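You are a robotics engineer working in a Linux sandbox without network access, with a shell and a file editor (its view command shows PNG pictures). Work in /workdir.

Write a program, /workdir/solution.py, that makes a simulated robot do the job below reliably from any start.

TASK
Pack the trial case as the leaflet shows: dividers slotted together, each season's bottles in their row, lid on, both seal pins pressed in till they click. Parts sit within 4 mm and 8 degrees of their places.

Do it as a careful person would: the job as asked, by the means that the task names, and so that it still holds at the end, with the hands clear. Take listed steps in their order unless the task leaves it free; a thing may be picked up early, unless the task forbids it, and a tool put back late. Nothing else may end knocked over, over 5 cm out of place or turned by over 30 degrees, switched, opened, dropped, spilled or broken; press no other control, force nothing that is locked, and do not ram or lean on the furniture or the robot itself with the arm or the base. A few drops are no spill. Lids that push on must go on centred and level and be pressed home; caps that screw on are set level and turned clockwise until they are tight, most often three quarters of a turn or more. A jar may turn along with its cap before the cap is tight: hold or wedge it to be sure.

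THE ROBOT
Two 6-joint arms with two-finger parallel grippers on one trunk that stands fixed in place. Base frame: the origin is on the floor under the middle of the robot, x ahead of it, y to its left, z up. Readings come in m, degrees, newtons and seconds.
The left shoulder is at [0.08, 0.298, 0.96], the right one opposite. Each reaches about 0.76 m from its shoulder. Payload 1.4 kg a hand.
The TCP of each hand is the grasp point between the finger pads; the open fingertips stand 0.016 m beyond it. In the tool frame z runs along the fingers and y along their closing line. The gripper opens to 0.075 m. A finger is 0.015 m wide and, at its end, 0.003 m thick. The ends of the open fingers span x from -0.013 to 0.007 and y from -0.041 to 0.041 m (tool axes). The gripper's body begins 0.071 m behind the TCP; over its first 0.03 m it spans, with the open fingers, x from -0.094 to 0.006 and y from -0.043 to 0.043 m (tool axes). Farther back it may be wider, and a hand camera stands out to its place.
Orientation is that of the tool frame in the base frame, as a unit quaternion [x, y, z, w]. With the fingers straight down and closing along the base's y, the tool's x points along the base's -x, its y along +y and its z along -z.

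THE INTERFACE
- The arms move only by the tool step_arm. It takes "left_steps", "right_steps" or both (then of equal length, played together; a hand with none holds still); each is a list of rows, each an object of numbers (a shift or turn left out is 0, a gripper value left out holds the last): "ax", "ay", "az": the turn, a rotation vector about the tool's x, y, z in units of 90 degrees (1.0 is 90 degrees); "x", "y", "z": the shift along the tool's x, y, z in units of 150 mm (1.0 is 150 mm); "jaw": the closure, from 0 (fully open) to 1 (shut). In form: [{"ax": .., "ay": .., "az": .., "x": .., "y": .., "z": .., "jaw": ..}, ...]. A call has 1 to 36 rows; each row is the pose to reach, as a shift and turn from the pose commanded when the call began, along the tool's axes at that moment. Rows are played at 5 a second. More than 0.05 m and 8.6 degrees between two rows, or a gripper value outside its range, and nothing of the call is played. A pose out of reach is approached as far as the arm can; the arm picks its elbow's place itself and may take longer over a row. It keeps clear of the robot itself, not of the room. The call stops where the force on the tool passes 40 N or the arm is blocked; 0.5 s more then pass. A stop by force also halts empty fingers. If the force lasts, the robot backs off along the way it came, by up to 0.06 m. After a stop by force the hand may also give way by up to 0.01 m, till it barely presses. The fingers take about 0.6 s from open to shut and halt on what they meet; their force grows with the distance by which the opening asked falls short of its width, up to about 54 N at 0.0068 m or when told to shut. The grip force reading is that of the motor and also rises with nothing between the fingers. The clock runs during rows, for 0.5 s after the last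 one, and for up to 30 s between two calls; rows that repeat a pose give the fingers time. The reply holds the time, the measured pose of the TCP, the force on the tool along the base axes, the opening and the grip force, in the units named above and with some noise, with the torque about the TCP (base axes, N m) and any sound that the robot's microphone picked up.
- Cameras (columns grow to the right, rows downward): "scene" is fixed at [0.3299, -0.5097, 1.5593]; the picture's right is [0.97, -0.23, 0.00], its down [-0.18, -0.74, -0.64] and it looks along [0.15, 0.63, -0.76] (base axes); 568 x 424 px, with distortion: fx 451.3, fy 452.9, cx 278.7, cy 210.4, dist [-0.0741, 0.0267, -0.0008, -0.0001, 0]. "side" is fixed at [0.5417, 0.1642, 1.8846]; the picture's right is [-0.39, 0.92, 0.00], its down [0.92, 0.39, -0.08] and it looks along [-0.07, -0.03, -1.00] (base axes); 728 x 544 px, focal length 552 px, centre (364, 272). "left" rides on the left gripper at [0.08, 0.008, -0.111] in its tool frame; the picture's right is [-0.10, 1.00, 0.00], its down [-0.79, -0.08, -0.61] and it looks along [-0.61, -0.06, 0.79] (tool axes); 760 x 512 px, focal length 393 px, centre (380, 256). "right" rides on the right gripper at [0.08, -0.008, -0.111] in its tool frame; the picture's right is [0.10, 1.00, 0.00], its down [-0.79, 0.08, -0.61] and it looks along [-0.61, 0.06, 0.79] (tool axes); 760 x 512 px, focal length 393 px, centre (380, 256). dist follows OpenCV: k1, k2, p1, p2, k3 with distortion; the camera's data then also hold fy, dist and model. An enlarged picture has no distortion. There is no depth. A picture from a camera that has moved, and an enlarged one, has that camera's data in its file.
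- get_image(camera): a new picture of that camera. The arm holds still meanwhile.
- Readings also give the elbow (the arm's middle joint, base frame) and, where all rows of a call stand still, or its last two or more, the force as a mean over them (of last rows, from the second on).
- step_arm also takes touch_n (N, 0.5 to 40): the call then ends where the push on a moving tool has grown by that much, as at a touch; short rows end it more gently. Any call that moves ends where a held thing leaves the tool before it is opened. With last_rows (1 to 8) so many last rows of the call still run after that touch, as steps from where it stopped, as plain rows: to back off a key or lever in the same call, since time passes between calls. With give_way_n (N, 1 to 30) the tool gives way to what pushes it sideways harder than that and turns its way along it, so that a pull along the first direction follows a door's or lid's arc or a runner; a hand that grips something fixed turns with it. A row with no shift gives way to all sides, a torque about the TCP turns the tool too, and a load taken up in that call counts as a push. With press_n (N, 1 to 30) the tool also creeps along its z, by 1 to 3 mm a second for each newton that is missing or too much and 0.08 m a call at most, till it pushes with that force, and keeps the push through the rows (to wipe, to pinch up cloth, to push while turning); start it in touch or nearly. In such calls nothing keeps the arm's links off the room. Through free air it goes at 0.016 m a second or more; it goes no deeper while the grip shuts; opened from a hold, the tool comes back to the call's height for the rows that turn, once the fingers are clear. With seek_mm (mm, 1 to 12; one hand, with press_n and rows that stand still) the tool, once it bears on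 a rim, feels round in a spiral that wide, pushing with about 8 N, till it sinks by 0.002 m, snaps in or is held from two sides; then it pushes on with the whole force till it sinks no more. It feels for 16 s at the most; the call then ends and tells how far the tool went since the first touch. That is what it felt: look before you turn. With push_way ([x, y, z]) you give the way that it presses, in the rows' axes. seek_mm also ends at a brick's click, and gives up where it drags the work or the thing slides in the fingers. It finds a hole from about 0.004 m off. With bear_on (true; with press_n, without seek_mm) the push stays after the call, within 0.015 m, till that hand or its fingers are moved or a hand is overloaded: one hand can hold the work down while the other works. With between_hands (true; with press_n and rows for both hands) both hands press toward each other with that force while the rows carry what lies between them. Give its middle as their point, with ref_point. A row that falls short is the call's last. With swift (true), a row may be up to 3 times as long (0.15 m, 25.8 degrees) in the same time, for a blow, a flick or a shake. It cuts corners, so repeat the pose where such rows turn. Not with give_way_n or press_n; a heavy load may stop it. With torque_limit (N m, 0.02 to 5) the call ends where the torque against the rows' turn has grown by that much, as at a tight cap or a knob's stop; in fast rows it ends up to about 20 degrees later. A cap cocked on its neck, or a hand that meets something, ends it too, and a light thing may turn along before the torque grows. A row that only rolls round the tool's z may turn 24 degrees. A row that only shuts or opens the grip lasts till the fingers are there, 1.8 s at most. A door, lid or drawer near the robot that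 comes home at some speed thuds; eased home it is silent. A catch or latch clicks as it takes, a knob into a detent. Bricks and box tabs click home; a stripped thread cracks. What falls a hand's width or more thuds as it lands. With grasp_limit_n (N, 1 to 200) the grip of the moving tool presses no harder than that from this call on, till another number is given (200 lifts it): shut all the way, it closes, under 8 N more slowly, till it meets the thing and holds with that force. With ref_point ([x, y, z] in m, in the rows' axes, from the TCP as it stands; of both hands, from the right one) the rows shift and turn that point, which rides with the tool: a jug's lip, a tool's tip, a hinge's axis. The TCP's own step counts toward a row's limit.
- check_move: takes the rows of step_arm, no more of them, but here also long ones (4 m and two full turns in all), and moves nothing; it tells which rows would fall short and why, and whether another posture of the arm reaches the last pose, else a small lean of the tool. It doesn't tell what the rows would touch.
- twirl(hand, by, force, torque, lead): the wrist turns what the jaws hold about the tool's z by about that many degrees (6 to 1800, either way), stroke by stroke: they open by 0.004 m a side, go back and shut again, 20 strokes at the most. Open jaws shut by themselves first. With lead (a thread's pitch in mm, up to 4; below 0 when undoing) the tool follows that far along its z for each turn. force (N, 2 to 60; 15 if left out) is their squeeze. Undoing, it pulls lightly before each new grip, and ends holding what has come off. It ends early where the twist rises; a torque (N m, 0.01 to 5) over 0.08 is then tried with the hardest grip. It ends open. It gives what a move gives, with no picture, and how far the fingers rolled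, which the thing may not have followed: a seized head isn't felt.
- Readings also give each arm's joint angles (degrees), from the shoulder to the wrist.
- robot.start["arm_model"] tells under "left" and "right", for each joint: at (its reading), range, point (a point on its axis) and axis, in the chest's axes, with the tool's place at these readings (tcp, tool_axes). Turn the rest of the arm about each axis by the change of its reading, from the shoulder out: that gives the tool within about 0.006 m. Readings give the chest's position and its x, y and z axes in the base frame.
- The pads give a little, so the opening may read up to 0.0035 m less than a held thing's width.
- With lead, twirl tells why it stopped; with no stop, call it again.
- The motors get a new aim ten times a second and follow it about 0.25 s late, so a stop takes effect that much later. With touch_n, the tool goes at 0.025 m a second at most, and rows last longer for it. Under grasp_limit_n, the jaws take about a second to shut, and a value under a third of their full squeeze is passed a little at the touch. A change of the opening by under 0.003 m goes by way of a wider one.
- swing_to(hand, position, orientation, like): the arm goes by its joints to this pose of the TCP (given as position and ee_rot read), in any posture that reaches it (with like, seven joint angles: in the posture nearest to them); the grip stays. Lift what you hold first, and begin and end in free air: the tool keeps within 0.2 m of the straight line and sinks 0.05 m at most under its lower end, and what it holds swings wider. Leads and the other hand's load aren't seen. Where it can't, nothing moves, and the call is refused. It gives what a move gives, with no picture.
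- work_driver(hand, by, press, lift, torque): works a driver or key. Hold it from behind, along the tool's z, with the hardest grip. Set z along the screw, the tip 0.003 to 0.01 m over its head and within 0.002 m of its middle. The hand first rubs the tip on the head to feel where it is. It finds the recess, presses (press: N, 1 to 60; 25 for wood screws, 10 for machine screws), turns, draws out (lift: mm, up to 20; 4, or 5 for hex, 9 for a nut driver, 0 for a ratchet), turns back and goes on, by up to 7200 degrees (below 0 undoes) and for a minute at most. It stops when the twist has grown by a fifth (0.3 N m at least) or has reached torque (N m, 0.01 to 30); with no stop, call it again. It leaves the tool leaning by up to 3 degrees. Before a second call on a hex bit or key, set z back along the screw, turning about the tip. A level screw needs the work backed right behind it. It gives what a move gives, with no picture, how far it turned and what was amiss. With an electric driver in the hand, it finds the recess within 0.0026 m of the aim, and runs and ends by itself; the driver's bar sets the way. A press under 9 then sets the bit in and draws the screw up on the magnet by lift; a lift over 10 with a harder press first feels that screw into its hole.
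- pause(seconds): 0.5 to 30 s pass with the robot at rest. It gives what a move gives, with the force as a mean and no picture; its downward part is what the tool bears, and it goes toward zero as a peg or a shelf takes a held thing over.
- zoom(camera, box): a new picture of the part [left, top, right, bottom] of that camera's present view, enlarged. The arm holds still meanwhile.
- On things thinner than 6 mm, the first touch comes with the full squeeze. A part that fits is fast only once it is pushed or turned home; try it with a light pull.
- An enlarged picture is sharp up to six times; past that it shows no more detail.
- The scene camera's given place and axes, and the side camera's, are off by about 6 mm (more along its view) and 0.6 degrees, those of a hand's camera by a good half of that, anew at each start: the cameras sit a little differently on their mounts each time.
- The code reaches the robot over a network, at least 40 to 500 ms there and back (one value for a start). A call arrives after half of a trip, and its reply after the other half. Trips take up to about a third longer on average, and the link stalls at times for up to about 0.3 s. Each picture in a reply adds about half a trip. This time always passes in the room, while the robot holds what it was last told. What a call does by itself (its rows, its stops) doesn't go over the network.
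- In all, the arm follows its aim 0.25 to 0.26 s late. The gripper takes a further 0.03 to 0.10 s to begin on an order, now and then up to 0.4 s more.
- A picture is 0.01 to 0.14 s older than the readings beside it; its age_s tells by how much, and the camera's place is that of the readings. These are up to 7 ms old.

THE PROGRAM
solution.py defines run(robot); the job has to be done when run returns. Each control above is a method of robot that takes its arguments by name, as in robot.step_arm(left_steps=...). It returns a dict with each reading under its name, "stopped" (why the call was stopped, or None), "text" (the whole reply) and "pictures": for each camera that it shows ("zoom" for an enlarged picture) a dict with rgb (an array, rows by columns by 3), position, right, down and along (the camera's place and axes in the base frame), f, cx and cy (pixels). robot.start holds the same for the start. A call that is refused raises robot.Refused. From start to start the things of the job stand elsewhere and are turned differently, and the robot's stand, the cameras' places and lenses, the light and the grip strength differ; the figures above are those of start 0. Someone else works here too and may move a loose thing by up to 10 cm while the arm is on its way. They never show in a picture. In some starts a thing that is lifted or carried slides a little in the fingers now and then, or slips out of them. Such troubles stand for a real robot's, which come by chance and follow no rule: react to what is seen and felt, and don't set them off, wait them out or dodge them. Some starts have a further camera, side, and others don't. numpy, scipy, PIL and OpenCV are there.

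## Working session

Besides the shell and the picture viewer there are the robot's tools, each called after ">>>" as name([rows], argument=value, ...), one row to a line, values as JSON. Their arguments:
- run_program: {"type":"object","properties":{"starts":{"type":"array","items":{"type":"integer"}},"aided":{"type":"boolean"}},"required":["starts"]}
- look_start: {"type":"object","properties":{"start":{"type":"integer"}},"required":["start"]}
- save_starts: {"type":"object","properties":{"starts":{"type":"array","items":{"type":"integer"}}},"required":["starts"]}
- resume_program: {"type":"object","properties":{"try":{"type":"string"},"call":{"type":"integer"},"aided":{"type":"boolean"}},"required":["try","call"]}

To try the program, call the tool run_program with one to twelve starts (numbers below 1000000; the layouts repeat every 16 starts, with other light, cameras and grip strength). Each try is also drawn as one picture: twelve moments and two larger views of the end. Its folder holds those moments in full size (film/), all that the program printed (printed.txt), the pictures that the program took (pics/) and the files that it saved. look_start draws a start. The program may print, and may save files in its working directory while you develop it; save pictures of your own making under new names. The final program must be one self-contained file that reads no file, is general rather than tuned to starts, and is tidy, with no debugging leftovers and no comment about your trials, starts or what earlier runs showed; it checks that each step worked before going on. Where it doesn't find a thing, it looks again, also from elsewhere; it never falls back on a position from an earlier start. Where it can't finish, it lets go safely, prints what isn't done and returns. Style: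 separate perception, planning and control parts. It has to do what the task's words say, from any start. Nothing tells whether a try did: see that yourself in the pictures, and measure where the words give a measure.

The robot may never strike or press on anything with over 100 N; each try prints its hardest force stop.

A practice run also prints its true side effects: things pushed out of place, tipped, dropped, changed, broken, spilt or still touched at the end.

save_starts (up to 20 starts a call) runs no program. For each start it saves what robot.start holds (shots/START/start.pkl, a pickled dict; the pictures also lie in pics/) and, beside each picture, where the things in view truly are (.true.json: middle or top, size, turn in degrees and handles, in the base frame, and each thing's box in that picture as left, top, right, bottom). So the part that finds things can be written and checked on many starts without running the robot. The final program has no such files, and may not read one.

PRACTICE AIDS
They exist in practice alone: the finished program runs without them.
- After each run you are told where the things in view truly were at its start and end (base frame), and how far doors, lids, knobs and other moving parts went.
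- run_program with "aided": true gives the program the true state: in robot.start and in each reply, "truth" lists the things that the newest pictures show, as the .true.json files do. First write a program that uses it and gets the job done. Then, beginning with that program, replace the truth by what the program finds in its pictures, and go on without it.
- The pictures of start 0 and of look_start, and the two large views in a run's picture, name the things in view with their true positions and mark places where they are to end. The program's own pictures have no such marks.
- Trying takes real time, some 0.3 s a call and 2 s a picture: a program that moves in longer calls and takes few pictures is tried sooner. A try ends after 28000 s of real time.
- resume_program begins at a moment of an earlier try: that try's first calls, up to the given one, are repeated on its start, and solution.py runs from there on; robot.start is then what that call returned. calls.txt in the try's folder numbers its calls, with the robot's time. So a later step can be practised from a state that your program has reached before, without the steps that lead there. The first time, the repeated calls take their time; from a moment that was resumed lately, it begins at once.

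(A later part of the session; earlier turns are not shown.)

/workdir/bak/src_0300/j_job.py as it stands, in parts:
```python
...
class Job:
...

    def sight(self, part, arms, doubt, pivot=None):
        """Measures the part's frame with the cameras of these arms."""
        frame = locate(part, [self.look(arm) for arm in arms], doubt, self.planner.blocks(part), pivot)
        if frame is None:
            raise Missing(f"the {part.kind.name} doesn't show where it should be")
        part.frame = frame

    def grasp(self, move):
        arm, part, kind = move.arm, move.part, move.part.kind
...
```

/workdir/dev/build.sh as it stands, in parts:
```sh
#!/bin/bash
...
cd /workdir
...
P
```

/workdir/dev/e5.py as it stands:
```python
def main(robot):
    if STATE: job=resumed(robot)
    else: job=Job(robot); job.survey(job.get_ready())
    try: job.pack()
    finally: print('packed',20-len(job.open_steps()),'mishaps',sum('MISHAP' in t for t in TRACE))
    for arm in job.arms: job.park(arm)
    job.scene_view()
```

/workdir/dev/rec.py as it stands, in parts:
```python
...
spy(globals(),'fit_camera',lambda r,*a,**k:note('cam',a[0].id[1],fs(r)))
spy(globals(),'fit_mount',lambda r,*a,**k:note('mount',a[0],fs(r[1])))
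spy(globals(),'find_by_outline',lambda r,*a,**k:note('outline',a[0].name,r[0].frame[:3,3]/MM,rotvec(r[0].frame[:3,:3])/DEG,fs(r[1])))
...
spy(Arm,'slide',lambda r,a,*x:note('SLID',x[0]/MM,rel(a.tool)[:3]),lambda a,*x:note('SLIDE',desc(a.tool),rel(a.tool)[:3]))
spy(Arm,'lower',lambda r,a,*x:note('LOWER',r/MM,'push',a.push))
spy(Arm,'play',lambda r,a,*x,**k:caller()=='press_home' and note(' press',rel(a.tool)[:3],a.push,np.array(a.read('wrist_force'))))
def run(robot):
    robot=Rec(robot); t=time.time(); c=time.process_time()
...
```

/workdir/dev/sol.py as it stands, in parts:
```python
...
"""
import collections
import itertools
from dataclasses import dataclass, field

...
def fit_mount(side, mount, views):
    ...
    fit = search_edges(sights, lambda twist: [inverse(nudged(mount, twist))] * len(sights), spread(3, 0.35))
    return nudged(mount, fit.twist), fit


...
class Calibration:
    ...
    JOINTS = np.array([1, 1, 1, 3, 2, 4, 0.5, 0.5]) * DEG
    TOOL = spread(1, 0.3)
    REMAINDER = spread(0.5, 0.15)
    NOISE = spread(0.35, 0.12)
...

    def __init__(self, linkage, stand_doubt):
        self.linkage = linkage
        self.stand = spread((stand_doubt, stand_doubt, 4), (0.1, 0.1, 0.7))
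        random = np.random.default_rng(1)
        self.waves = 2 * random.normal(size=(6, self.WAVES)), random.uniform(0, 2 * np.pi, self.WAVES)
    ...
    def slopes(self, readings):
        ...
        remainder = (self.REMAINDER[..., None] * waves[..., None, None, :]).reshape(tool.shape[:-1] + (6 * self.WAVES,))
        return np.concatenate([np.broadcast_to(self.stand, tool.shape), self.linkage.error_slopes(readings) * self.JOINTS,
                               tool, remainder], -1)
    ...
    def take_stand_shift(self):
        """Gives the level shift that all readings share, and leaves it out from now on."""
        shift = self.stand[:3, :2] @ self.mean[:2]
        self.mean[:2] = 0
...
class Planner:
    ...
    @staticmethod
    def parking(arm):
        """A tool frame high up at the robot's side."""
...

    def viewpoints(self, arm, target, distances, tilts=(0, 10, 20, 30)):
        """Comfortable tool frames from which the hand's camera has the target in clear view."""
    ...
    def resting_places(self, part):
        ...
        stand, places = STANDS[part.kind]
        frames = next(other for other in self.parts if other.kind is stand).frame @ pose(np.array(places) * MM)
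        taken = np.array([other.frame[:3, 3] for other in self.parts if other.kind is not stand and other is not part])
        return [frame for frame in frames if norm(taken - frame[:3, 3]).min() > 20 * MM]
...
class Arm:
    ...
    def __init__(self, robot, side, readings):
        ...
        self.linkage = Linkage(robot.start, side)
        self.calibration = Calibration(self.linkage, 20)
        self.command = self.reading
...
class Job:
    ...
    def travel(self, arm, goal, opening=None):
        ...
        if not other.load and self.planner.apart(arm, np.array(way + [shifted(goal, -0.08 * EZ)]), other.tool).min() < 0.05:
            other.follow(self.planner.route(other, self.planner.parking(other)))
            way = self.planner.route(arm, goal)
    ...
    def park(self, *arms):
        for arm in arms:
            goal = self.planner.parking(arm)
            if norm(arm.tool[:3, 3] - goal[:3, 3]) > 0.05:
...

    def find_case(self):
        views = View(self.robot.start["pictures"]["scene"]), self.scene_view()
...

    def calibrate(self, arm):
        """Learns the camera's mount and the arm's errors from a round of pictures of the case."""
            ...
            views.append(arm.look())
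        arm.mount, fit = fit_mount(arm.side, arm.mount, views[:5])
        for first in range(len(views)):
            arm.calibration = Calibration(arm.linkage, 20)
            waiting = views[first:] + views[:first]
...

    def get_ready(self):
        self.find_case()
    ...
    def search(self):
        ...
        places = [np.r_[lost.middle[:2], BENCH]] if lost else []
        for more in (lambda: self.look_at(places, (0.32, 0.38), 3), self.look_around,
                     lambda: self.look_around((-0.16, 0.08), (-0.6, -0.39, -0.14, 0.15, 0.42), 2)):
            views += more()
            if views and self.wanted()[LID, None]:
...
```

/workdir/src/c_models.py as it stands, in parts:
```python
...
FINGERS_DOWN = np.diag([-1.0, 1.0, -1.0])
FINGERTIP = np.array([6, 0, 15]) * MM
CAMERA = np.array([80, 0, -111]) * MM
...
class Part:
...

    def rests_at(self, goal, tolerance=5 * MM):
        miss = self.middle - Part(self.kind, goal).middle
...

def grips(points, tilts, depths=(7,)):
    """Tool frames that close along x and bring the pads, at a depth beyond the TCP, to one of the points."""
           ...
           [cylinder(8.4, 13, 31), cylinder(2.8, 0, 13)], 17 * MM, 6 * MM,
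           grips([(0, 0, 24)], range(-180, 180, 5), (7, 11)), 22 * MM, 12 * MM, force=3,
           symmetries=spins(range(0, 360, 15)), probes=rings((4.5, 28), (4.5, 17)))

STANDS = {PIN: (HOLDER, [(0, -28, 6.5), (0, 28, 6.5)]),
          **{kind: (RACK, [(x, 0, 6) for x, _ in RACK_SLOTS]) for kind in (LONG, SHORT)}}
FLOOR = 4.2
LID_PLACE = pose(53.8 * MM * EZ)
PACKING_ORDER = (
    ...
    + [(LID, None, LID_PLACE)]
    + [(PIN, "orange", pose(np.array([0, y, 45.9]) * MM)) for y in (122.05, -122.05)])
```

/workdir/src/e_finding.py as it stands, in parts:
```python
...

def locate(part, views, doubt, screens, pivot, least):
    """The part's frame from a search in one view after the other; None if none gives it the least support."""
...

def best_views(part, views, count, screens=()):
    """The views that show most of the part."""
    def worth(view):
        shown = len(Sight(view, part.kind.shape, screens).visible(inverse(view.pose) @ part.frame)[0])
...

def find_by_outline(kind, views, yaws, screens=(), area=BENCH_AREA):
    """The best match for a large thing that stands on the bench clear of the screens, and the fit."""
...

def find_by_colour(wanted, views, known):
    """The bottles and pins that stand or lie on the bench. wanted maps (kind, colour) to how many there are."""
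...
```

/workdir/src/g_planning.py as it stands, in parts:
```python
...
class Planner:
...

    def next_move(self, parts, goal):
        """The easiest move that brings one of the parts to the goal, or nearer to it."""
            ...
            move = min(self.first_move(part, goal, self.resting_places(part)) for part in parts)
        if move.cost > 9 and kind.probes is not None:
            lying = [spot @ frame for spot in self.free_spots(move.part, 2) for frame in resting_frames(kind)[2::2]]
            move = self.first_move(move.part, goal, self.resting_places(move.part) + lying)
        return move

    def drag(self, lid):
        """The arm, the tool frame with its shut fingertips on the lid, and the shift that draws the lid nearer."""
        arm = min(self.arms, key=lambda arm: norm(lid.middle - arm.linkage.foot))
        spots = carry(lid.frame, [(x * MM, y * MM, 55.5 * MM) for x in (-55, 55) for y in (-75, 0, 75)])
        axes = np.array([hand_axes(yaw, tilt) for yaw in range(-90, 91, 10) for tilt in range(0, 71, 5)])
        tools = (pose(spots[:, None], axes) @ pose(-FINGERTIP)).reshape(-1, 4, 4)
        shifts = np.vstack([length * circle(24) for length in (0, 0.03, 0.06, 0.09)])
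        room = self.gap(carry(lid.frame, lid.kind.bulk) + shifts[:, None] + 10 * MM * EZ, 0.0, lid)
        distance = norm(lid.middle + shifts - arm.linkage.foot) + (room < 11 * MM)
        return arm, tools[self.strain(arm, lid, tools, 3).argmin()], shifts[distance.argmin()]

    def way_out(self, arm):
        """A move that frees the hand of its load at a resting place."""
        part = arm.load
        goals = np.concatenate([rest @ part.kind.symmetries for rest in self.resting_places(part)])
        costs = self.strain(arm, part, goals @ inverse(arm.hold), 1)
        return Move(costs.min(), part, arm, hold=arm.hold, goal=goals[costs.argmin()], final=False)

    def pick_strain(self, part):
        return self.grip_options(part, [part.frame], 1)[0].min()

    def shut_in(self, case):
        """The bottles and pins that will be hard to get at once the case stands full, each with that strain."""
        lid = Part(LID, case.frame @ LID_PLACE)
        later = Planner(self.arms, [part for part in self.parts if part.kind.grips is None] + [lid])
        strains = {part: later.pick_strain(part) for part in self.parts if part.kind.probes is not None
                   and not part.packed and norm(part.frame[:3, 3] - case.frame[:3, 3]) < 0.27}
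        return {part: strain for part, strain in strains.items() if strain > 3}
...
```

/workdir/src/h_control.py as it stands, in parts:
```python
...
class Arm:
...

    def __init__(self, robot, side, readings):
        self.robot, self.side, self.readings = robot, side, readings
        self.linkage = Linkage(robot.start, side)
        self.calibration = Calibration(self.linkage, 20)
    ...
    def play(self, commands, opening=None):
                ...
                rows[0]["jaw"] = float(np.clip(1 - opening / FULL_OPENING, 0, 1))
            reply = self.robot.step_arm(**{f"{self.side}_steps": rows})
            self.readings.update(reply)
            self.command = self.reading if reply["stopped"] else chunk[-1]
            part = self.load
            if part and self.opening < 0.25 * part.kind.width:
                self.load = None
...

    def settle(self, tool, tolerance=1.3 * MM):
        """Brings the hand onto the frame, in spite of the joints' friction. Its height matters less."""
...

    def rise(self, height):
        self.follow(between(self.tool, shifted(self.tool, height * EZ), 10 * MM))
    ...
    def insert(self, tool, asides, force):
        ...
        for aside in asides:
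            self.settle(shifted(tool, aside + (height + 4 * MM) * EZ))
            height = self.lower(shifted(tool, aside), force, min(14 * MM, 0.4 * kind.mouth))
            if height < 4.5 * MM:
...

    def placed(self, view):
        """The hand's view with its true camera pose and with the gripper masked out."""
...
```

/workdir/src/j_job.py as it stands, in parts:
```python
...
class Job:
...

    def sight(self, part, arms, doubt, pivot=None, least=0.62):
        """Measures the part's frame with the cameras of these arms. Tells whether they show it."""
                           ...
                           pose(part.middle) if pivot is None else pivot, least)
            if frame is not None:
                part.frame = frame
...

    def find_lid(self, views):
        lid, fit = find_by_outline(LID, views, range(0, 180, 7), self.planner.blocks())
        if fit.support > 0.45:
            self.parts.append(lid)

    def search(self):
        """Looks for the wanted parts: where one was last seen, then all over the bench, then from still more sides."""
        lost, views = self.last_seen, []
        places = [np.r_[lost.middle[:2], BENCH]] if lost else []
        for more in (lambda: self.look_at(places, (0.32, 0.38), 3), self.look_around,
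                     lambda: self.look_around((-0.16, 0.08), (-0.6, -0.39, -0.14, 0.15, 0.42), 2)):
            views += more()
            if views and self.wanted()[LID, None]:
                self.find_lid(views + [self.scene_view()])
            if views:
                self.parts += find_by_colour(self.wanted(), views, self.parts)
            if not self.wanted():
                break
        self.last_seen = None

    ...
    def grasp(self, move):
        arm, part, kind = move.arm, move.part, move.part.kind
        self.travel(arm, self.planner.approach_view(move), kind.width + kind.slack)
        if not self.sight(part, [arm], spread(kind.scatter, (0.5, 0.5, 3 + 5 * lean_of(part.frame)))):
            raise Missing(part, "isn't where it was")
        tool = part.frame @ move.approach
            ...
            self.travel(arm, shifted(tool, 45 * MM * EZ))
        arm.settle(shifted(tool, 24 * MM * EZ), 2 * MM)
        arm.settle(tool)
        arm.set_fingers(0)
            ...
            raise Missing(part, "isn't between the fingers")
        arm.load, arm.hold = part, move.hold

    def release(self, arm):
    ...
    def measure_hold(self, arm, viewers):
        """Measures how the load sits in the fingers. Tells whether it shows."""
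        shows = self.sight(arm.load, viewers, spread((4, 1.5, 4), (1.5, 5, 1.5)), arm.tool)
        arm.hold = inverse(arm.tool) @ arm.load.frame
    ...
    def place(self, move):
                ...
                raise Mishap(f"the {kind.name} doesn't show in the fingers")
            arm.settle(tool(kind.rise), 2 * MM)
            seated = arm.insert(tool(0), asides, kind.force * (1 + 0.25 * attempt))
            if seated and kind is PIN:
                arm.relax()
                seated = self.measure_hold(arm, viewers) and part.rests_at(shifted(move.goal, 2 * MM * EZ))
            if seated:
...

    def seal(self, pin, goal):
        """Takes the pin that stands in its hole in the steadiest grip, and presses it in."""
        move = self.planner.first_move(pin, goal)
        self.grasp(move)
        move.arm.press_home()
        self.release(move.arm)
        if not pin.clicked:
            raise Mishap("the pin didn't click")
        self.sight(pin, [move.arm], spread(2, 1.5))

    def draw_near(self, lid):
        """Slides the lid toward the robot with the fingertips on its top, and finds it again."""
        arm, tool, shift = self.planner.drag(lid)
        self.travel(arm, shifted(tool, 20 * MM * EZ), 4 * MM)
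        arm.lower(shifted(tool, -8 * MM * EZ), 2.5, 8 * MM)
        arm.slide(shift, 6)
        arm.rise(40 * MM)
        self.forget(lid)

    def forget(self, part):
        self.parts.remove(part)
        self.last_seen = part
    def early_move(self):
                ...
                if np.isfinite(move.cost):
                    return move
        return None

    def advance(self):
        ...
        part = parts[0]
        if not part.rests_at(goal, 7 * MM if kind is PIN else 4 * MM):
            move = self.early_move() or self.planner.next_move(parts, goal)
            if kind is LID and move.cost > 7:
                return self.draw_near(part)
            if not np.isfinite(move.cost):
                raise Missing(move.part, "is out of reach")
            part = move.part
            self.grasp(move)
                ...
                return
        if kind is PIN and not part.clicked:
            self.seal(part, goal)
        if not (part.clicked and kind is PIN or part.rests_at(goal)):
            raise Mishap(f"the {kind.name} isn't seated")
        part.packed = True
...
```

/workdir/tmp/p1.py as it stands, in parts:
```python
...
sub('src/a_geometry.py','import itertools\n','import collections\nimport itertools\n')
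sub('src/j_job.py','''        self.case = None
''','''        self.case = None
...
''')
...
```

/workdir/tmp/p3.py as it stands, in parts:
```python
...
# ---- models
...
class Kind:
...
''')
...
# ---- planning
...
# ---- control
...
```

View /workdir/tmp/a.png

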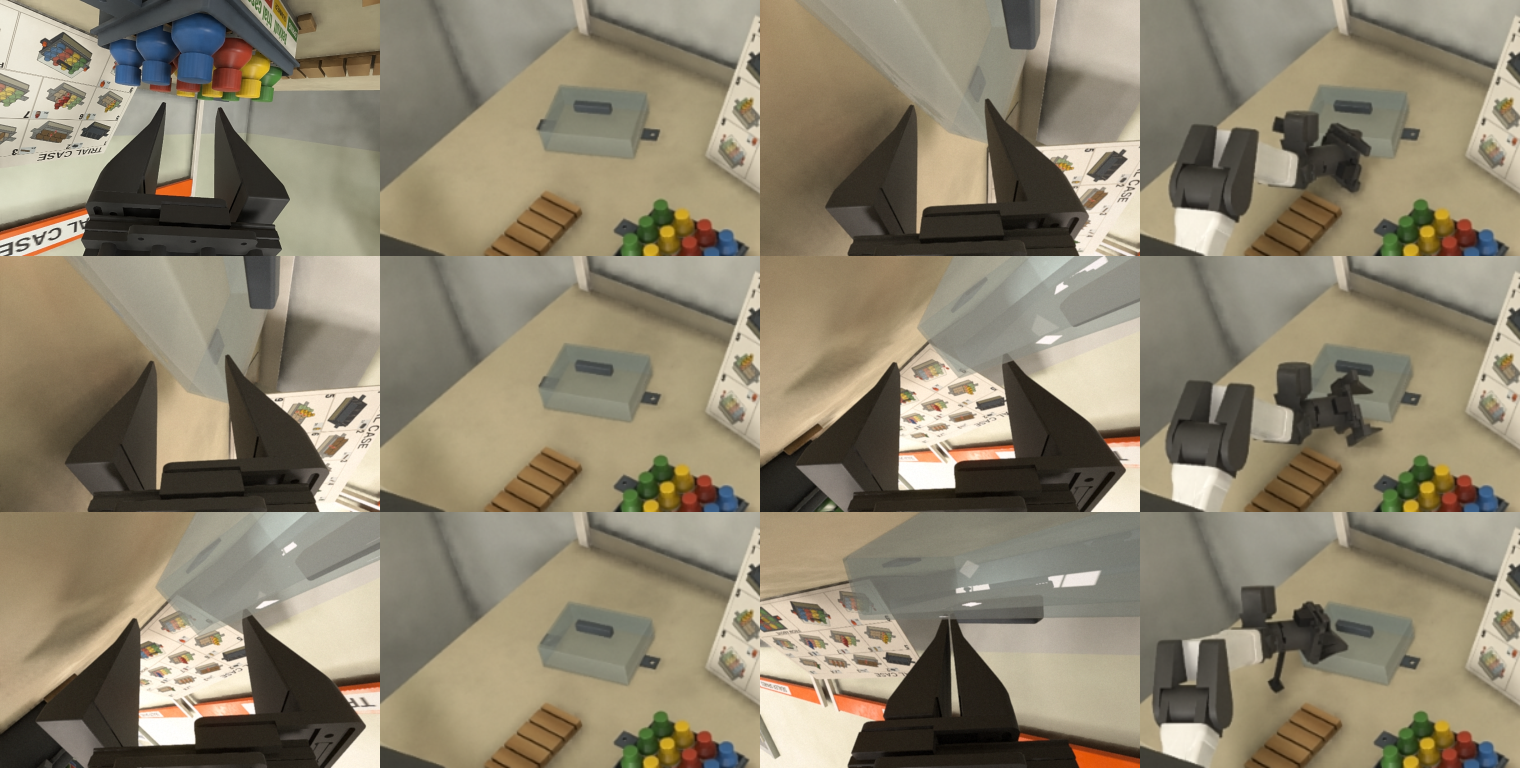

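```bash
cd /workdir/dev && export OMP_NUM_THREADS=1 && python3 - <<'E'
from rv import *
for run in sorted(glob.glob('/workdir/runs/01[0-4]*')):
    r=os.path.basename(run); log,M,tr=opened(r); lifts=0; z0={}; t0={}
    for i,(n,k,d) in enumerate(log):
        if n!='step_arm': continue
        h='left' if 'left_steps' in k else 'right'
        if k[h+'_steps'][0].get('jaw')==1: lifts+=1; z0[h]=np.array(d[h+'_position']); t0[h]=d['clock']; w=d[h+'_width']
        if d['stopped'] and 'left the' in d['stopped']: print(r,i,'lift',lifts,'w',w,'moved',(np.array(d[h+'_position'])-z0[h])/MM,'t',round(d['clock']),round(d['clock']-t0[h],1),d['stopped'][:20],d.get('heard'))
    print(r,'lifts',lifts)
E
```

```text
010_start0 lifts 8
010_start12 lifts 4
010_start4 422 lift 18 w 0.0175 moved [-27.  -15.6 124.8] t 766 3.4 stopped in row 8 (le None
010_start4 lifts 18
011_start4 9 lift 1 w 0.0175 moved [-38.5 -16.3 131.1] t 768 3.5 stopped in row 8 (le None
011_start4 lifts 1
012_start4 lifts 2
013_start0 lifts 25
013_start1 327 lift 9 w 0.0248 moved [-26.1  43.4 137.6] t 558 3.8 stopped in row 7 (le None
013_start1 lifts 22
013_start2 lifts 22
013_start4 319 lift 12 w 0.0247 moved [ 71.7  47.  129.5] t 575 3.8 stopped in row 8 (le None
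013_start4 393 lift 15 w 0.0247 moved [-15.4 298.8 196.7] t 714 76.9 stopped in row 2 (ri None
013_start4 lifts 24
013_start6 lifts 21
013_start8 lifts 22
014_start10 467 lift 18 w 0.0176 moved [-133.7  -68.   149.7] t 990 11.0 stopped in row 12 (l None
014_start10 lifts 23
014_start14 lifts 18
014_start15 lifts 21
014_start3 lifts 22
014_start5 lifts 23
014_start9 lifts 26
```

```bash
cd /workdir && grep -h SOUND runs/01[0-4]*/trace.txt | sed 's/.*SOUND//' | sort | uniq -c; cd dev && python3 - <<'E'
from ed import *
M='src/c_models.py'
sub(M,"FINGERTIP = np.array([6, 0, 15]) * MM","PAD_CORNER = np.array([6, 37.5, 15]) * MM  # with the fingers open")
sub(M,"grips([(0, 0, 24)], range(-180, 180, 5), (7, 11)), 22 * MM, 12 * MM, force=3,","grips([(0, 0, 23)], range(-180, 180, 5), (7, 11)), 62 * MM, 11 * MM, force=3,")
sub(M,"probes=rings((4.5, 28), (4.5, 17)))","probes=rings((4.5, 27), (4.5, 17)))")
sub(M,"[(0, -28, 6.5), (0, 28, 6.5)]","[(0, -28, 6), (0, 28, 6)]")
sub(M,"[0, y, 45.9]","[0, y, PIN_CATCH]")
sub(M,"LID_PLACE = pose","PIN_CATCH = 47.5  # a pin's tip rests 2.3 mm higher before it clicks, and as much lower afterwards\nLID_PLACE = pose")
F='src/e_finding.py'
cut(F,'def locate(','def best_views','''def locate(part, views, doubt, screens, pivot):
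    """The part's frame from a search in one view after the other; None if it ought to show but doesn't."""
    seen, covariance, missed = part, doubt @ doubt.T, False
    for view in views:
        if extent(seen, view, screens) < 12:
            continue
        carried = twist_map(view.eye, pivot)
        total = covariance + carried @ view.covariance @ carried.T + spread(0.5, 0.3) ** 2
        fit = fit_part(seen, [view], np.linalg.cholesky(total), screens, search_edges, pivot)[1]
        missed = fit.support < 0.62
        if not missed:
            gain = covariance @ inverse(total)
            seen = Part(part.kind, swung(seen.frame, pivot, gain @ fit.twist))
            covariance = covariance - gain @ (total - fit.covariance) @ gain.T
    return None if missed and seen is part else seen.frame


def extent(part, view, screens):
    """How many points of the part's outline the view ought to show."""
    return len(Sight(view, part.kind.shape, screens).visible(inverse(view.pose) @ part.frame)[0])


''')
cut(F,'    def worth(view):','def find_by_outline','''    return sorted(views, key=lambda view: -extent(part, view, screens) * (view.f / norm(view.eye - part.frame[:3, 3])) ** 0.7)[:count]


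def find_among(kind, frames, views, screens):
    """The best match for a thing that stands near one of the frames, and the fit."""
    parts = [Part(kind, frame) for frame in frames]
    matches = [fit_part(part, best_views(part, views, 3, screens), spread((2, 8, 2), 2), screens, search_edges)
               for part in parts]
    frame, fit = max(matches, key=lambda match: match[1].merit)
    return Part(kind, frame), fit


''')
P='src/g_planning.py'
cut(P,'    def drag(self','    def pick_strain','''    def drag(self, lid):
        """The arm, tool frame and shift that draw the lid nearer, or None.

        Only a pad has the grip for it, so the hand is rolled: one finger lies on the lid, the other hangs beside it.
        """
        arm = min(self.arms, key=lambda arm: norm(lid.middle - arm.linkage.foot))
        shifts = np.vstack([length * circle(24) for length in (0.03, 0.05, 0.075)])
        room = self.gap(carry(lid.frame, lid.kind.bulk) + 0.8 * shifts[:, None] + 10 * MM * EZ, 0.0, lid)
        shift = shifts[np.argmin(norm(lid.middle + shifts - arm.linkage.foot) + 10 * np.maximum(11 * MM - room, 0))]
        hands = np.array([pose(axes=hand_axes(yaw, tilt)) @ spins(roll) @ pose(-PAD_CORNER * [1, np.sign(roll), 1])
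                          for yaw in range(-90, 91, 10) for tilt in range(30, 76, 5) for roll in (-40, -30, 30, 40)])
        spots = carry(lid.frame, [(x * MM, y * MM, 55.5 * MM) for x in (-50, 50) for y in (-72, 72)])
        tools = np.concatenate([shifted(hands, spot) for spot in spots])
        costs = sum(self.strain(arm, lid, shifted(tools, share * shift), 3) for share in (0, 0.5, 1))
        costs[self.clearance(arm, shifted(tools, 14 * MM * EZ), FULL_OPENING) < 12 * MM] = np.inf
        return (arm, tools[costs.argmin()], shift) if np.isfinite(costs.min()) else None

    def way_out(self, arm):
        """A move that frees the hand of its load: at a resting place, or else lying on the bench."""
        part = arm.load
        rests = self.resting_places(part)
        goals = np.array(rests + self.lying_places(part))[:, None] @ part.kind.symmetries
        costs = self.strain(arm, part, goals @ inverse(arm.hold), 3)
        costs[len(rests):] += 5
        return Move(costs.min(), part, arm, hold=arm.hold, goal=goals.reshape(-1, 4, 4)[costs.argmin()], final=False)

''')
cut(P,'        if move.cost > 9 and kind.probes','        return move\n','''        if move.cost > 9 and kind.probes is not None:
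            move = self.first_move(move.part, goal, self.resting_places(move.part) + self.lying_places(move.part))
''')
sub(P,'    def next_move(','''    def lying_places(self, part):
        """Frames at which a round part may lie on the bench."""
        if part.kind.probes is None:
            return []
        return [spot @ frame for spot in self.free_spots(part, 2) for frame in resting_frames(part.kind)[2::2]]

    def next_move(''')
C='src/h_control.py'
sub(C,'''            reply = self.robot.step_arm(**{f"{self.side}_steps": rows})
''','''            try:
                reply = self.robot.step_arm(**{f"{self.side}_steps": rows})
            except self.robot.Refused as refusal:
                raise Mishap(f"the {self.side} arm refused a move: {refusal}") from refusal
''')
cut(C,'    def settle(self','    def rise(','''    def miss(self, tool):
        """How far the hand is off the frame. Its height matters less."""
        return norm(twist_to(self.tool, tool) * [1, 1, 0.5, 0.08, 0.08, 0.08])

    def settle(self, tool, tolerance=1.3 * MM):
        """Brings the hand onto the frame by small corrections."""
        for _ in range(5):
            if self.miss(tool) > tolerance:
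                self.head_for(tool, 6 * MM)

    def hover(self, tool, tolerance=1.3 * MM):
        """Brings the hand onto the frame in free air. Rocking the joints, less and less, cancels their friction."""
        self.head_for(tool)
        command = self.bearing(self.aim(tool), 0)
        for _ in range(3):
            if self.miss(tool) > tolerance:
                self.play(self.linkage.within_reach(self.linkage.tools(self.linkage.joints(command) + self.ROCKING)))
                command = self.linkage.within_reach(nudged(command, twist_to(self.reading, self.aim(tool))))

''')
sub(C,'''own."""

    def __init__(self, robot, side''','''own."""

    ROCKING = np.outer([0.7, -0.7, 0.6, -0.5, 0.4, -0.3, 0.2, -0.1, 0], [0.8, 1, -1, 1, 1, 1]) * DEG

    def __init__(self, robot, side''')
sub(C,"            self.settle(shifted(tool, aside + (height + 4 * MM) * EZ))\n","""            steer = self.hover if height > kind.mouth - 10 * MM else self.settle
            steer(shifted(tool, aside + (height + 5 * MM) * EZ))
""")
sub(C,'    def placed(self','''    def close_up(self, view, point):
        """An enlarged picture about a point of the view that the hand has just taken."""
        half = view.size / 2 / np.clip(norm(view.eye - point) / 0.07, 1, 6)
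        middle = np.clip(view.project(point), half, view.size - half)
        frame = np.r_[middle - half, middle + half].astype(int).tolist()
        near = View(self.robot.zoom(camera=self.side, box=frame)["pictures"]["zoom"])
        scale = near.f / view.f
        near.pose, near.covariance = view.pose, view.covariance
        near.hidden = cv2.warpAffine(view.hidden, np.c_[scale * np.eye(2), near.centre - scale * view.centre],
                                     near.size.tolist(), flags=cv2.INTER_NEAREST)
        return near

    def placed(self''')
J='src/j_job.py'
cut(J,'    def sight(self','            if frame is not None','''    def sight(self, part, arms, doubt, pivot=None):
        """Measures the part's frame with the cameras of these arms. False if they show that it isn't there."""
        views = [self.look(arm) for arm in arms]
        if part.kind is PIN:
            views = [arm.close_up(view, part.middle) for arm, view in zip(arms, views)]
        for width in (1, 2.5):
            frame = locate(part, views, width * doubt, self.planner.blocks(part), pose(part.middle) if pivot is None else pivot)
''')
sub(J,"        arm.settle(shifted(tool, 24 * MM * EZ), 2 * MM)\n","        arm.hover(shifted(tool, 24 * MM * EZ), 2 * MM)\n")
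sub(J,"        arm.load, arm.hold = part, move.hold\n","""        arm.load = part
        arm.hold = nudged(np.eye(4), twist_to(inverse(tool) @ arm.tool, np.eye(4)) * [1, 0, 1, 0, 1, 0]) @ move.hold
""")
sub(J,"(1.5, 5, 1.5)), arm.tool)","(1.5, 5, 1.5)), arm.tool @ pose(7 * MM * EZ))")
sub(J,"            arm.settle(tool(kind.rise), 2 * MM)\n","""            if move.final and self.planner.clearance(arm, tool(0)[None], arm.opening) < -MM:
                raise Mishap(f"the {kind.name} has turned too far in the fingers")
            arm.hover(tool(kind.rise), 2.5 * MM)
""")
sub(J,"seated = self.measure_hold(arm, viewers) and part.rests_at(shifted(move.goal, 2 * MM * EZ))","seated = self.measure_hold(arm, viewers) and part.rests_at(move.goal)")
cut(J,'    def seal(self','    def forget(','''    def seal(self, pin, goal):
        """Takes the pin that stands in its hole in the steadiest grip, and presses it in."""
        move = self.planner.first_move(pin, goal)
        self.grasp(move)
        move.arm.press_home()
        self.release(move.arm)
        if not (self.sight(pin, [move.arm], spread(2, 1.5)) or pin.clicked):
            raise Missing(pin, "has left its hole")
        if not (pin.clicked or pin.rests_at(goal) and pin.frame[2, 3] < goal[2, 3] - MM):
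            raise Mishap("the pin didn't click")
        pin.frame = goal

    def draw_near(self, lid, arm, tool, shift):
        """Slides the lid toward the robot with a finger on its top; it has to be found again afterwards."""
        self.travel(arm, shifted(tool, 20 * MM * EZ), FULL_OPENING)
        arm.lower(shifted(tool, -8 * MM * EZ), 2.5, 8 * MM)
        arm.slide(shift, 6)
        arm.rise(60 * MM)
        self.forget(lid)

''')
sub(J,'''            if kind is LID and move.cost > 7:
                return self.draw_near(part)
            if not np.isfinite(move.cost):
                raise Missing(move.part, "is out of reach")
''','''            drag = kind is LID and move.cost > 7 and self.planner.drag(part)
            if drag:
                self.draw_near(part, *drag)
                return
''')
sub(J,'''move.part.kind
        self.travel(arm, self.planner.approach_view''','''move.part.kind
        if not np.isfinite(move.cost):
            raise Missing(part, "is out of reach")
        self.travel(arm, self.planner.approach_view''')
sub(J,"part.rests_at(goal, 7 * MM if kind is PIN else 4 * MM)","part.rests_at(goal)")
sub(J,'''        if kind is PIN and not part.clicked:
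            self.seal(part, goal)
        if not (part.clicked and kind is PIN or part.rests_at(goal)):
''','''        if kind is PIN:
            self.seal(part, goal)
        if not part.rests_at(goal):
''')
cut(M,'    def rests_at(','def grips(','''    def rests_at(self, goal):
        upright = self.frame[:3, 2] @ goal[:3, 2]
        if self.kind is PIN:
            miss = self.frame[:3, 3] - goal[:3, 3]
            return norm(miss[:2]) < 4.5 * MM and miss[2] < 5 * MM and upright > np.cos(20 * DEG)
        return norm((self.middle - Part(self.kind, goal).middle) * [1, 1, 1.2]) < 5 * MM and upright > np.cos(8 * DEG)


''')
sub(J,'''            if views and self.wanted()[LID, None]:
                self.find_lid(views + [self.scene_view()])
            if views:
                self.parts += find_by_colour(self.wanted(), views, self.parts)
''','''            if views:
                self.find_parts(views)
''')
cut(J,'    def find_lid(self','    def search(','''    def find_lid(self, views):
        lid, fit = find_by_outline(LID, views, range(0, 180, 7), self.planner.blocks())
        if fit.support > 0.45:
            self.parts.append(lid)

    def find_parts(self, views):
        """Finds what it can of the wanted parts: at their place in the case, in their stand or on the bench."""
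        for kind, colour in self.wanted():
            places = [self.case.frame @ place for *step, place in self.open_steps()[:1] if step == [kind, colour]]
            places += self.planner.resting_places(Part(kind, np.eye(4))) if kind in STANDS else []
            if places:
                part, fit = find_among(kind, places, views, self.planner.blocks())
                if fit.support > 0.72 and (not colour or shows_colour(part, colour, views)):
                    self.parts.append(Part(kind, part.frame, colour))
        if self.wanted()[LID, None]:
            self.find_lid(views + [self.scene_view()])
        self.parts += find_by_colour(self.wanted(), views, self.parts)

''')
sub(F,'def find_by_colour(','''def shows_colour(part, colour, views):
    tints = [TintMap(view) for view in best_views(part, views, 3)]
    return colour_share(tints, carry(part.frame[None], part.kind.probes), colour)[0] > 0.3


def find_by_colour(''')
sub('dev/rec.py',"spy(Arm,'lower'","spy(Arm,'play',lambda r,a,*x,**k:caller()=='hover' and note(' rock',a.side))\nspy(Arm,'hover',lambda r,a,T,*x:note(' go hovered',a.side,'miss',twist_to(T,a.tool)/U,'F',np.array(a.read('wrist_force'))))\nspy(Arm,'lower'")
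E
./build.sh dev/rec.py dev/e5.py; python3 - <<'E'
from rv import *
for r,c in (('014_start14',486),('014_start15',600)):
    job=job_at(r,c); lid=job.first(LID); t=time.time(); a,T,s=job.planner.drag(lid); print(time.time()-t,(inverse(lid.frame)@T)[:3,3]/MM,s/MM,np.degrees(np.arccos(-T[2,2])),a.linkage.joints(T)/DEG)
E
python3 resume.py 014_start14 18
```

```text
     17  snap
5.260653018951416 [-79.8  99.9  54.8] [-72.4 -19.4   0. ] 50.00000000000001 [-29.1  71.6  46.9  12.   98.4  37.1]
4.703317880630493 [-31.4 108.3  56.5] [-72.4 -19.4   0. ] 45.00000000000001 [-15.9  65.   56.7  14.2  99.9  40.1]
/workdir/runs/014_start14 call 483
```

```bash
cd /workdir/dev && export OMP_NUM_THREADS=1 && grep -h "outline" ../runs/01[34]*/trace.txt | sed -E 's/.*outline ([a-z]+).*sup ([0-9.]+).*/\1 \2/' | awk '{a[$1]=a[$1]" "$2} END{for(k in a) print k,a[k]}'; python3 - <<'E'
from ed import *
J='src/j_job.py'
cut(J,'    def find_case(self','    def calibrate(','''    def case_sightings(self):
        """Matches for the case, each with its view: from the scene camera, then from the hands held high."""
        def match(view):
            return *find_by_outline(CASE, [view], range(-20, 21, 5)), view

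        views = View(self.robot.start["pictures"]["scene"]), self.scene_view()
        yield from sorted(map(match, views), key=lambda found: -found[1].merit)
        for yaw, arm in itertools.product((-20, -45, 5), self.arms):
            self.park(self.planner.other(arm))
            self.travel(arm, self.planner.aloft(arm, yaw, 0.24, 55), 6 * MM)
            yield match(arm.look())

''')
cut(J,'    def get_ready(self','    def find_lid(','''    def calibrate_both(self):
        """Calibrates the arms on the case, and brings its place into line with their readings. Gives their views."""
        left, right = self.arms
        left_views = self.calibrate(left)
        shift = left.calibration.take_stand_shift()
        for part in self.parts:
            part.frame = shifted(part.frame, -shift)
        self.scene_pose = shifted(self.scene_pose, -shift)
        self.park(left)
        right_views = self.calibrate(right)
        self.park(right)
        return [*map(left.placed, left_views), *map(right.placed, right_views)]

    def get_ready(self):
        """Finds the case and the leaflet behind it, and calibrates the arms. Gives the views that this took."""
        for self.case, fit, view in self.case_sightings():
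            if fit.support > 0.35:
                behind = carry(self.case.frame, [(0.12, -0.3, 0), (0.35, 0.2, 0)])
                self.parts[:] = self.case, find_by_outline(LEAFLET, [view], range(-21, 22, 3), area=behind)[0]
                with contextlib.suppress(Mishap):
                    return self.calibrate_both()
                for arm in self.arms:
                    arm.calibration = Calibration(arm.linkage)
        raise Mishap("the case isn't to be found")

    def find_stand(self, kind, area, views):
        """Finds the rack or the pin holder in the views, to which it adds more if need be."""
        for more in (list, self.look_again):
            views += more()
            part, fit = find_by_outline(kind, views, range(-10, 11, 5), self.planner.blocks(), area)
            if fit.support > 0.42:
                self.parts.append(part)
                return True
        return False

    def survey(self):
        """Finds everything on the bench."""
        earlier, views, scene = self.get_ready(), self.look_around(), self.scene_view()
        fit = fit_camera(scene, self.case, scene.pose, spread(7, 0.6), method=search_edges)
        scene.pose = self.scene_pose = nudged(scene.pose, fit.twist)
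        leaflet = self.first(LEAFLET)
        leaflet.frame, _ = fit_part(leaflet, best_views(leaflet, views + [scene], 4), ON_BENCH, method=search_edges)
        if not self.find_stand(RACK, BENCH_AREA, views + [scene]):
            raise Mishap("the dividers aren't to be found")
        self.find_stand(HOLDER, carry(self.case.frame, [(-0.2, -0.05, 0), (-0.1, 0.05, 0)]), views + [scene])
        self.parts += [Part(kind, self.first(RACK).frame @ pose((x * MM, 0, 6 * MM))) for x, kind in RACK_SLOTS]
        self.find_lid(views + [scene])
        self.parts += find_by_colour(self.wanted(), earlier + views, self.parts)
        if self.wanted():
            self.search()
        self.planner.ground = Delaunay([part.frame[:2, 3] for part in self.parts])
        self.shut_in = self.planner.shut_in(self.case)

''')
sub(J,'''        for more in (lambda: self.look_at(places, (0.32, 0.38), 3), self.look_around,
                     lambda: self.look_around((-0.16, 0.08), (-0.6, -0.39, -0.14, 0.15, 0.42), 2)):
''','''        for more in (lambda: self.look_at(places, (0.32, 0.38), 3), self.look_around, self.look_again):
''')
sub(J,'    def sight(self','''    def look_again(self):
        """Views of a wider stretch of the bench, from other places and sides."""
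        return self.look_around((-0.16, 0.08), (-0.6, -0.39, -0.14, 0.15, 0.42), 2)

    def sight(self''')
sub(J,"arm.mount, fit = fit_mount(arm.side, arm.mount, views[:5])","arm.mount = fit_mount(arm.side, arm.mount, views[:5])")
sub('src/e_finding.py',"    return nudged(mount, fit.twist), fit\n","    return nudged(mount, fit.twist)\n")
sub('dev/rec.py',"spy(globals(),'fit_mount',lambda r,*a,**k:note('mount',a[0],fs(r[1])))","spy(globals(),'search_edges',lambda r,*a,**k:caller()=='fit_mount' and note('mount',fs(r)))")
sub(J,"Calibration(arm.linkage, 20)","Calibration(arm.linkage)")
sub('src/h_control.py',"Calibration(self.linkage, 20)","Calibration(self.linkage)")
K='src/f_kinematics.py'
sub(K,'''linkage, stand_doubt):
        self.linkage = linkage
        self.stand = spread((stand_doubt, stand_doubt, 4), (0.1, 0.1, 0.7))
''','''linkage):
        self.linkage = linkage
''')
sub(K,"    TOOL = spread(1, 0.3)\n","    STAND = spread((20, 20, 4), (0.1, 0.1, 0.7))\n    TOOL = spread(1, 0.3)\n")
sub(K,"broadcast_to(self.stand,","broadcast_to(self.STAND,"); sub(K,"self.stand[:3, :2]","self.STAND[:3, :2]")
P='src/g_planning.py'
cut(P,'    def parking(arm','    def viewpoints','''    def aloft(arm, yaw=60, height=0.08, tilt=10):
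        """A tool frame high up near the arm's foot, headed outward by the yaw. The defaults park the hand."""
        yaw = yaw * np.sign(arm.linkage.foot[1])
        return pose(arm.linkage.foot + rot(yaw * DEG * EZ) @ [0.235 + 0.15 * np.sin(tilt * DEG), 0, height], hand_axes(yaw, tilt))

''')
sub(J,"self.planner.parking(other)","self.planner.aloft(other)"); sub(J,"self.planner.parking(arm)","self.planner.aloft(arm)")
sub(P,"        frames = next(other for other in self.parts if other.kind is stand).frame @ pose(np.array(places) * MM)\n","        frames = [other.frame @ pose(np.array(place) * MM) for other in self.parts if other.kind is stand for place in places]\n")
sub('src/a_geometry.py',"import collections\n","import collections\nimport contextlib\n")
open('/workdir/'+J,'a').write('''
    def let_go(self, arm):
        """Lowers the load by feel at a resting place, and opens the fingers."""
        tool = self.planner.way_out(arm).goal @ inverse(arm.hold)
        self.travel(arm, shifted(tool, arm.load.kind.rise * EZ))
        arm.lower(tool, 3, 10 * MM)
        self.release(arm)

    def withdraw(self):
        """Frees the hands and parks them."""
        for arm in self.arms * 2:
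            with contextlib.suppress(Mishap):
                if arm.load:
                    self.let_go(arm)
                self.park(arm)


def run(robot):
    job = Job(robot)
    try:
        job.survey()
        job.pack()
    except Mishap as mishap:
        print(f"Stopped: {mishap}.")
    job.withdraw()
    undone = [f"{colour or ''} {kind.name}".strip() for kind, colour, _ in job.open_steps()]
    print(f"Not packed: {', '.join(undone)}." if undone else "The case is packed and sealed.")
''')
open('/workdir/dev/e5.py','w').write('''def main(robot):
    if STATE:
        job=resumed(robot); job.pack(); job.withdraw()
    else: real_run(robot)
    print('mishaps',sum('MISHAP' in t for t in TRACE)); JOB[0].scene_view()
''')
sub('dev/rec.py',"def run(robot):","real_run=run\ndef run(robot):")
E
./build.sh dev/rec.py dev/e5.py; python3 resume.py 014_start14 18; tail -5 ../src/j_job.py >/dev/null; python3 -m pyflakes sol.py 2>&1 | head -5; grep -n -B3 "def let_go" ../src/j_job.py
```

```text
lid  0.80 0.53 0.64 0.65 0.69 0.71 0.59 0.64 0.49 0.84 0.73 0.88 0.88 0.87 0.88 0.88 0.88 0.86 0.87 0.88 0.87 0.64 0.71 0.71 0.69 0.72 0.70 0.71 0.70 0.70 0.68 0.93 0.62 0.63
leaflet  0.84 0.78 0.79 0.79 0.97 0.92 0.79 0.92 0.62 0.83 0.75 0.71
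pin  0.71 0.85 0.57 0.73 0.60 0.76 0.76 0.95 0.93 0.73 0.83 0.92
case  0.76 0.71 0.55 0.70 0.72 0.66 0.72 0.74 0.62 0.76 0.72 0.75 0.65 0.68 0.62 0.63 0.69 0.65
rack  0.63 0.69 0.59 0.57 0.57 0.77 0.85 0.83 0.83 0.86 0.76 0.85
/workdir/runs/014_start14 call 483
python3.13: No module named pyflakes
369-            except Mishap as trouble:
370-                mishap = trouble
371-
372:    def let_go(self, arm):
```

>>> resume_program(try="runs/014_start14", call=483, aided=true)

```text
start 14: the program ran to its end; ended at 1803 s after 287 calls; force stops 0; side effects: none; picture: runs/018_start14/film.png
truly, at the start (base frame, m): long divider middle [0.493, 0.49, 0.774], turned -90.0 degrees; long divider middle [0.529, 0.49, 0.774], turned -90.0 degrees; short divider middle [0.385, 0.49, 0.774], turned -90.0 degrees; short divider middle [0.421, 0.49, 0.774], turned -90.0 degrees; short divider middle [0.457, 0.49, 0.774], turned -90.0 degrees; spring feed bottle middle [0.477, -0.357, 0.789], turned 108.0 degrees; spring feed bottle middle [0.489, -0.002, 0.789], turned -140.0 degrees; spring feed bottle middle [0.378, 0.381, 0.789], turned 65.0 degrees; summer feed bottle middle [0.499, -0.165, 0.789], turned 168.0 degrees; summer feed bottle middle [0.402, -0.23, 0.789], turned -157.0 degrees; summer feed bottle middle [0.662, -0.154, 0.789], turned 78.0 degrees; autumn feed bottle middle [0.485, -0.077, 0.789], turned 43.0 degrees; autumn feed bottle middle [0.576, -0.276, 0.789], turned -108.0 degrees; autumn feed bottle middle [0.374, 0.049, 0.789], turned 131.0 degrees; winter feed bottle middle [0.637, 0.006, 0.789], turned -53.0 degrees; winter feed bottle middle [0.371, -0.061, 0.789], turned -99.0 degrees
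truly, at the end (base frame, m): long divider middle [0.554, 0.201, 0.772], turned 90.0 degrees; long divider middle [0.508, 0.201, 0.772], turned 90.0 degrees; short divider middle [0.531, 0.154, 0.772], turned 180.0 degrees; short divider middle [0.532, 0.201, 0.772], turned -180.0 degrees; short divider middle [0.532, 0.247, 0.772], turned 180.0 degrees; spring feed bottle middle [0.487, 0.27, 0.793], turned -177.0 degrees; spring feed bottle middle [0.533, 0.269, 0.793], turned -124.0 degrees; spring feed bottle middle [0.578, 0.268, 0.793], turned 50.0 degrees; summer feed bottle middle [0.533, 0.224, 0.793], turned -87.0 degrees; summer feed bottle middle [0.578, 0.223, 0.793], turned -67.0 degrees; summer feed bottle middle [0.486, 0.225, 0.793], turned 108.0 degrees; autumn feed bottle middle [0.533, 0.178, 0.793], turned 133.0 degrees; autumn feed bottle middle [0.485, 0.177, 0.793], turned -63.0 degrees; autumn feed bottle middle [0.578, 0.176, 0.793], turned 176.0 degrees; winter feed bottle middle [0.485, 0.131, 0.793], turned -37.0 degrees; winter feed bottle middle [0.578, 0.131, 0.793], turned -54.0 degrees
<run_path>.Mishap: the moves lead nowhere
```

```bash
cd /workdir && dev/tr.sh 018_start14 0 600 " go |cam |fit |MARK" | head -30
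```

```text
[492] LOWER 1.86 push 3.5
[492] SLIDE h58 t55 [113.3 428.3 48.6]
[494] SLID [-72.4 -19.4 0.] [40.7 402.2 30.1]
[515] outline lid [763.5 564.9 740.] [0. 0. 22.7] [0. 0. 0. 0. 0. 0.] sup 0.87 n 779
[515] colour
[524] LOWER 2.06 push 2.7
[524] SLIDE h58 t55 [112.5 427.3 48.8]
[526] SLID [-72.4 -19.4 0.] [40.3 402. 29.8]
[546] outline lid [762.6 565. 740.] [0. 0. 22.9] [0. 0. 0. 0. 0. 0.] sup 0.83 n 769
[546] colour
[554] LOWER 3.04 push 3.1
[554] SLIDE h58 t54 [111.8 428.2 49.8]
[556] SLID [-72.4 -19.4 0.] [38.2 402.4 29.7]
[576] outline lid [763.6 565. 740.] [0. 0. 22.6] [0. 0. 0. 0. 0. 0.] sup 0.87 n 776
[576] colour
[587] LOWER 0.57 push 3.6
[587] SLIDE h57 t57 [111.3 427.1 47.3]
[589] SLID [-72.4 -19.4 0.] [39.3 402.6 30.5]
 File "solution.py", line 2047, in run
 try: main(robot)
 ~~~~^^^^^^^
 File "solution.py", line 2057, in main
 job=resumed(robot); job.pack(); job.withdraw()
 ~~~~~~~~^^
 File "solution.py", line 1933, in pack
 raise mishap or Mishap("the moves lead nowhere")
<run_path>.Mishap: the moves lead nowhere
```

```bash
cd /workdir && cat > dev/e7.py <<'E'
def where(job,lid):
    old=lid.frame; lid.frame,f=fit_part(lid,[job.scene_view()],spread((20,20,0),(0,0,10)),method=search_edges); return old
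def main(robot):
    job=resumed(robot); arm=job.arms[0]; lid=job.first(LID); where(job,lid); P=job.planner
    for tilt,roll,force in ((50,35,9),(50,60,7),(65,30,6),(65,45,6),(72,35,5),(58,50,8),(65,20,7)):
      try:
        out=unit((lid.middle-arm.linkage.foot)*[1,1,0]); shift=-.028*out; best=[]
        for s in (-1,1):
            spot=np.array([-45,s*(82 if roll>40 else 72),55.5])*MM; h=np.degrees(np.arctan2(out[1],out[0]))
            T=pose(carry(lid.frame,spot),hand_axes(h,tilt))@spins(-s*roll)@pose(-PAD_CORNER*[1,-s,1])
            best.append((min(P.clearance(arm,np.array([T,shifted(T,shift)]),.075,lid).min(),2*P.clearance(arm,shifted(T,.014*EZ)[None],.075)[0]),s,T,spot))
        room,s,T,spot=max(best,key=lambda b:b[:2])
        if room<.004: note('SKIP',tilt,roll,room); continue
        job.travel(arm,shifted(T,.02*EZ),.075); arm.lower(shifted(T,-8*MM*EZ),2.5,8*MM)
        way=[arm.reading]*3+between(arm.reading,shifted(arm.reading,shift),4*MM); arm.play(arm.bearing(np.array(way[:3]),force)); F0=arm.read('wrist_force'); arm.play(arm.bearing(np.array(way),force)); F1=arm.read('wrist_force')
        arm.relax(); arm.rise(.06); old=where(job,lid); note('TRY',tilt,roll,force,s,'room',room/MM,F0,F1,'moved',(carry(lid.frame,spot)-carry(old,spot))/MM)
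      except Mishap: arm.rise(.06); where(job,lid)
E
dev/build.sh dev/rec.py dev/e7.py; python3 dev/resume.py 014_start14 18
```

```text
/workdir/runs/014_start14 call 483
```

>>> resume_program(try="runs/014_start14", call=483, aided=true)

```text
start 14: the program ran to its end; ended at 1108 s after 52 calls; force stops 0; side effects: none; picture: runs/019_start14/film.png
truly, at the start (base frame, m): long divider middle [0.493, 0.49, 0.774], turned -90.0 degrees; long divider middle [0.529, 0.49, 0.774], turned -90.0 degrees; short divider middle [0.385, 0.49, 0.774], turned -90.0 degrees; short divider middle [0.421, 0.49, 0.774], turned -90.0 degrees; short divider middle [0.457, 0.49, 0.774], turned -90.0 degrees; spring feed bottle middle [0.477, -0.357, 0.789], turned 108.0 degrees; spring feed bottle middle [0.489, -0.002, 0.789], turned -140.0 degrees; spring feed bottle middle [0.378, 0.381, 0.789], turned 65.0 degrees; summer feed bottle middle [0.499, -0.165, 0.789], turned 168.0 degrees; summer feed bottle middle [0.402, -0.23, 0.789], turned -157.0 degrees; summer feed bottle middle [0.662, -0.154, 0.789], turned 78.0 degrees; autumn feed bottle middle [0.485, -0.077, 0.789], turned 43.0 degrees; autumn feed bottle middle [0.576, -0.276, 0.789], turned -108.0 degrees; autumn feed bottle middle [0.374, 0.049, 0.789], turned 131.0 degrees; winter feed bottle middle [0.637, 0.006, 0.789], turned -53.0 degrees; winter feed bottle middle [0.371, -0.061, 0.789], turned -99.0 degrees
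truly, at the end (base frame, m): long divider middle [0.554, 0.201, 0.772], turned 90.0 degrees; long divider middle [0.508, 0.201, 0.772], turned 90.0 degrees; short divider middle [0.531, 0.154, 0.772], turned 180.0 degrees; short divider middle [0.532, 0.201, 0.772], turned -180.0 degrees; short divider middle [0.532, 0.247, 0.772], turned 180.0 degrees; spring feed bottle middle [0.487, 0.27, 0.793], turned -177.0 degrees; spring feed bottle middle [0.533, 0.269, 0.793], turned -124.0 degrees; spring feed bottle middle [0.578, 0.268, 0.793], turned 50.0 degrees; summer feed bottle middle [0.533, 0.224, 0.793], turned -87.0 degrees; summer feed bottle middle [0.578, 0.223, 0.793], turned -67.0 degrees; summer feed bottle middle [0.486, 0.225, 0.793], turned 108.0 degrees; autumn feed bottle middle [0.533, 0.178, 0.793], turned 133.0 degrees; autumn feed bottle middle [0.485, 0.177, 0.793], turned -63.0 degrees; autumn feed bottle middle [0.578, 0.176, 0.793], turned 176.0 degrees; winter feed bottle middle [0.485, 0.131, 0.793], turned -37.0 degrees; winter feed bottle middle [0.578, 0.131, 0.793], turned -54.0 degrees
```

```bash
cd /workdir && grep -E "TRY|SKIP|MISHAP" runs/019_start14/trace.txt | cut -c1-160
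```

```text
[494 1015s] MISHAP the left arm stopped in row 5 (left hand): the arm was blocked (hand on something outside); the commanded pose is now the measured one
[510 1049s] MISHAP the left arm stopped in row 12 (left hand): the arm was blocked (hand on something outside); the commanded pose is now the measured one
[513 1056s] SKIP 65 30 0.0
[513 1056s] SKIP 65 45 0.0
[513 1056s] SKIP 72 35 -0.01
[522 1075s] MISHAP the left arm stopped in row 5 (left hand): the arm was blocked (hand on something outside); the commanded pose is now the measured one
[532 1099s] MISHAP the left arm stopped in row 5 (left hand): the arm was blocked (hand on something outside); the commanded pose is now the measured one
```

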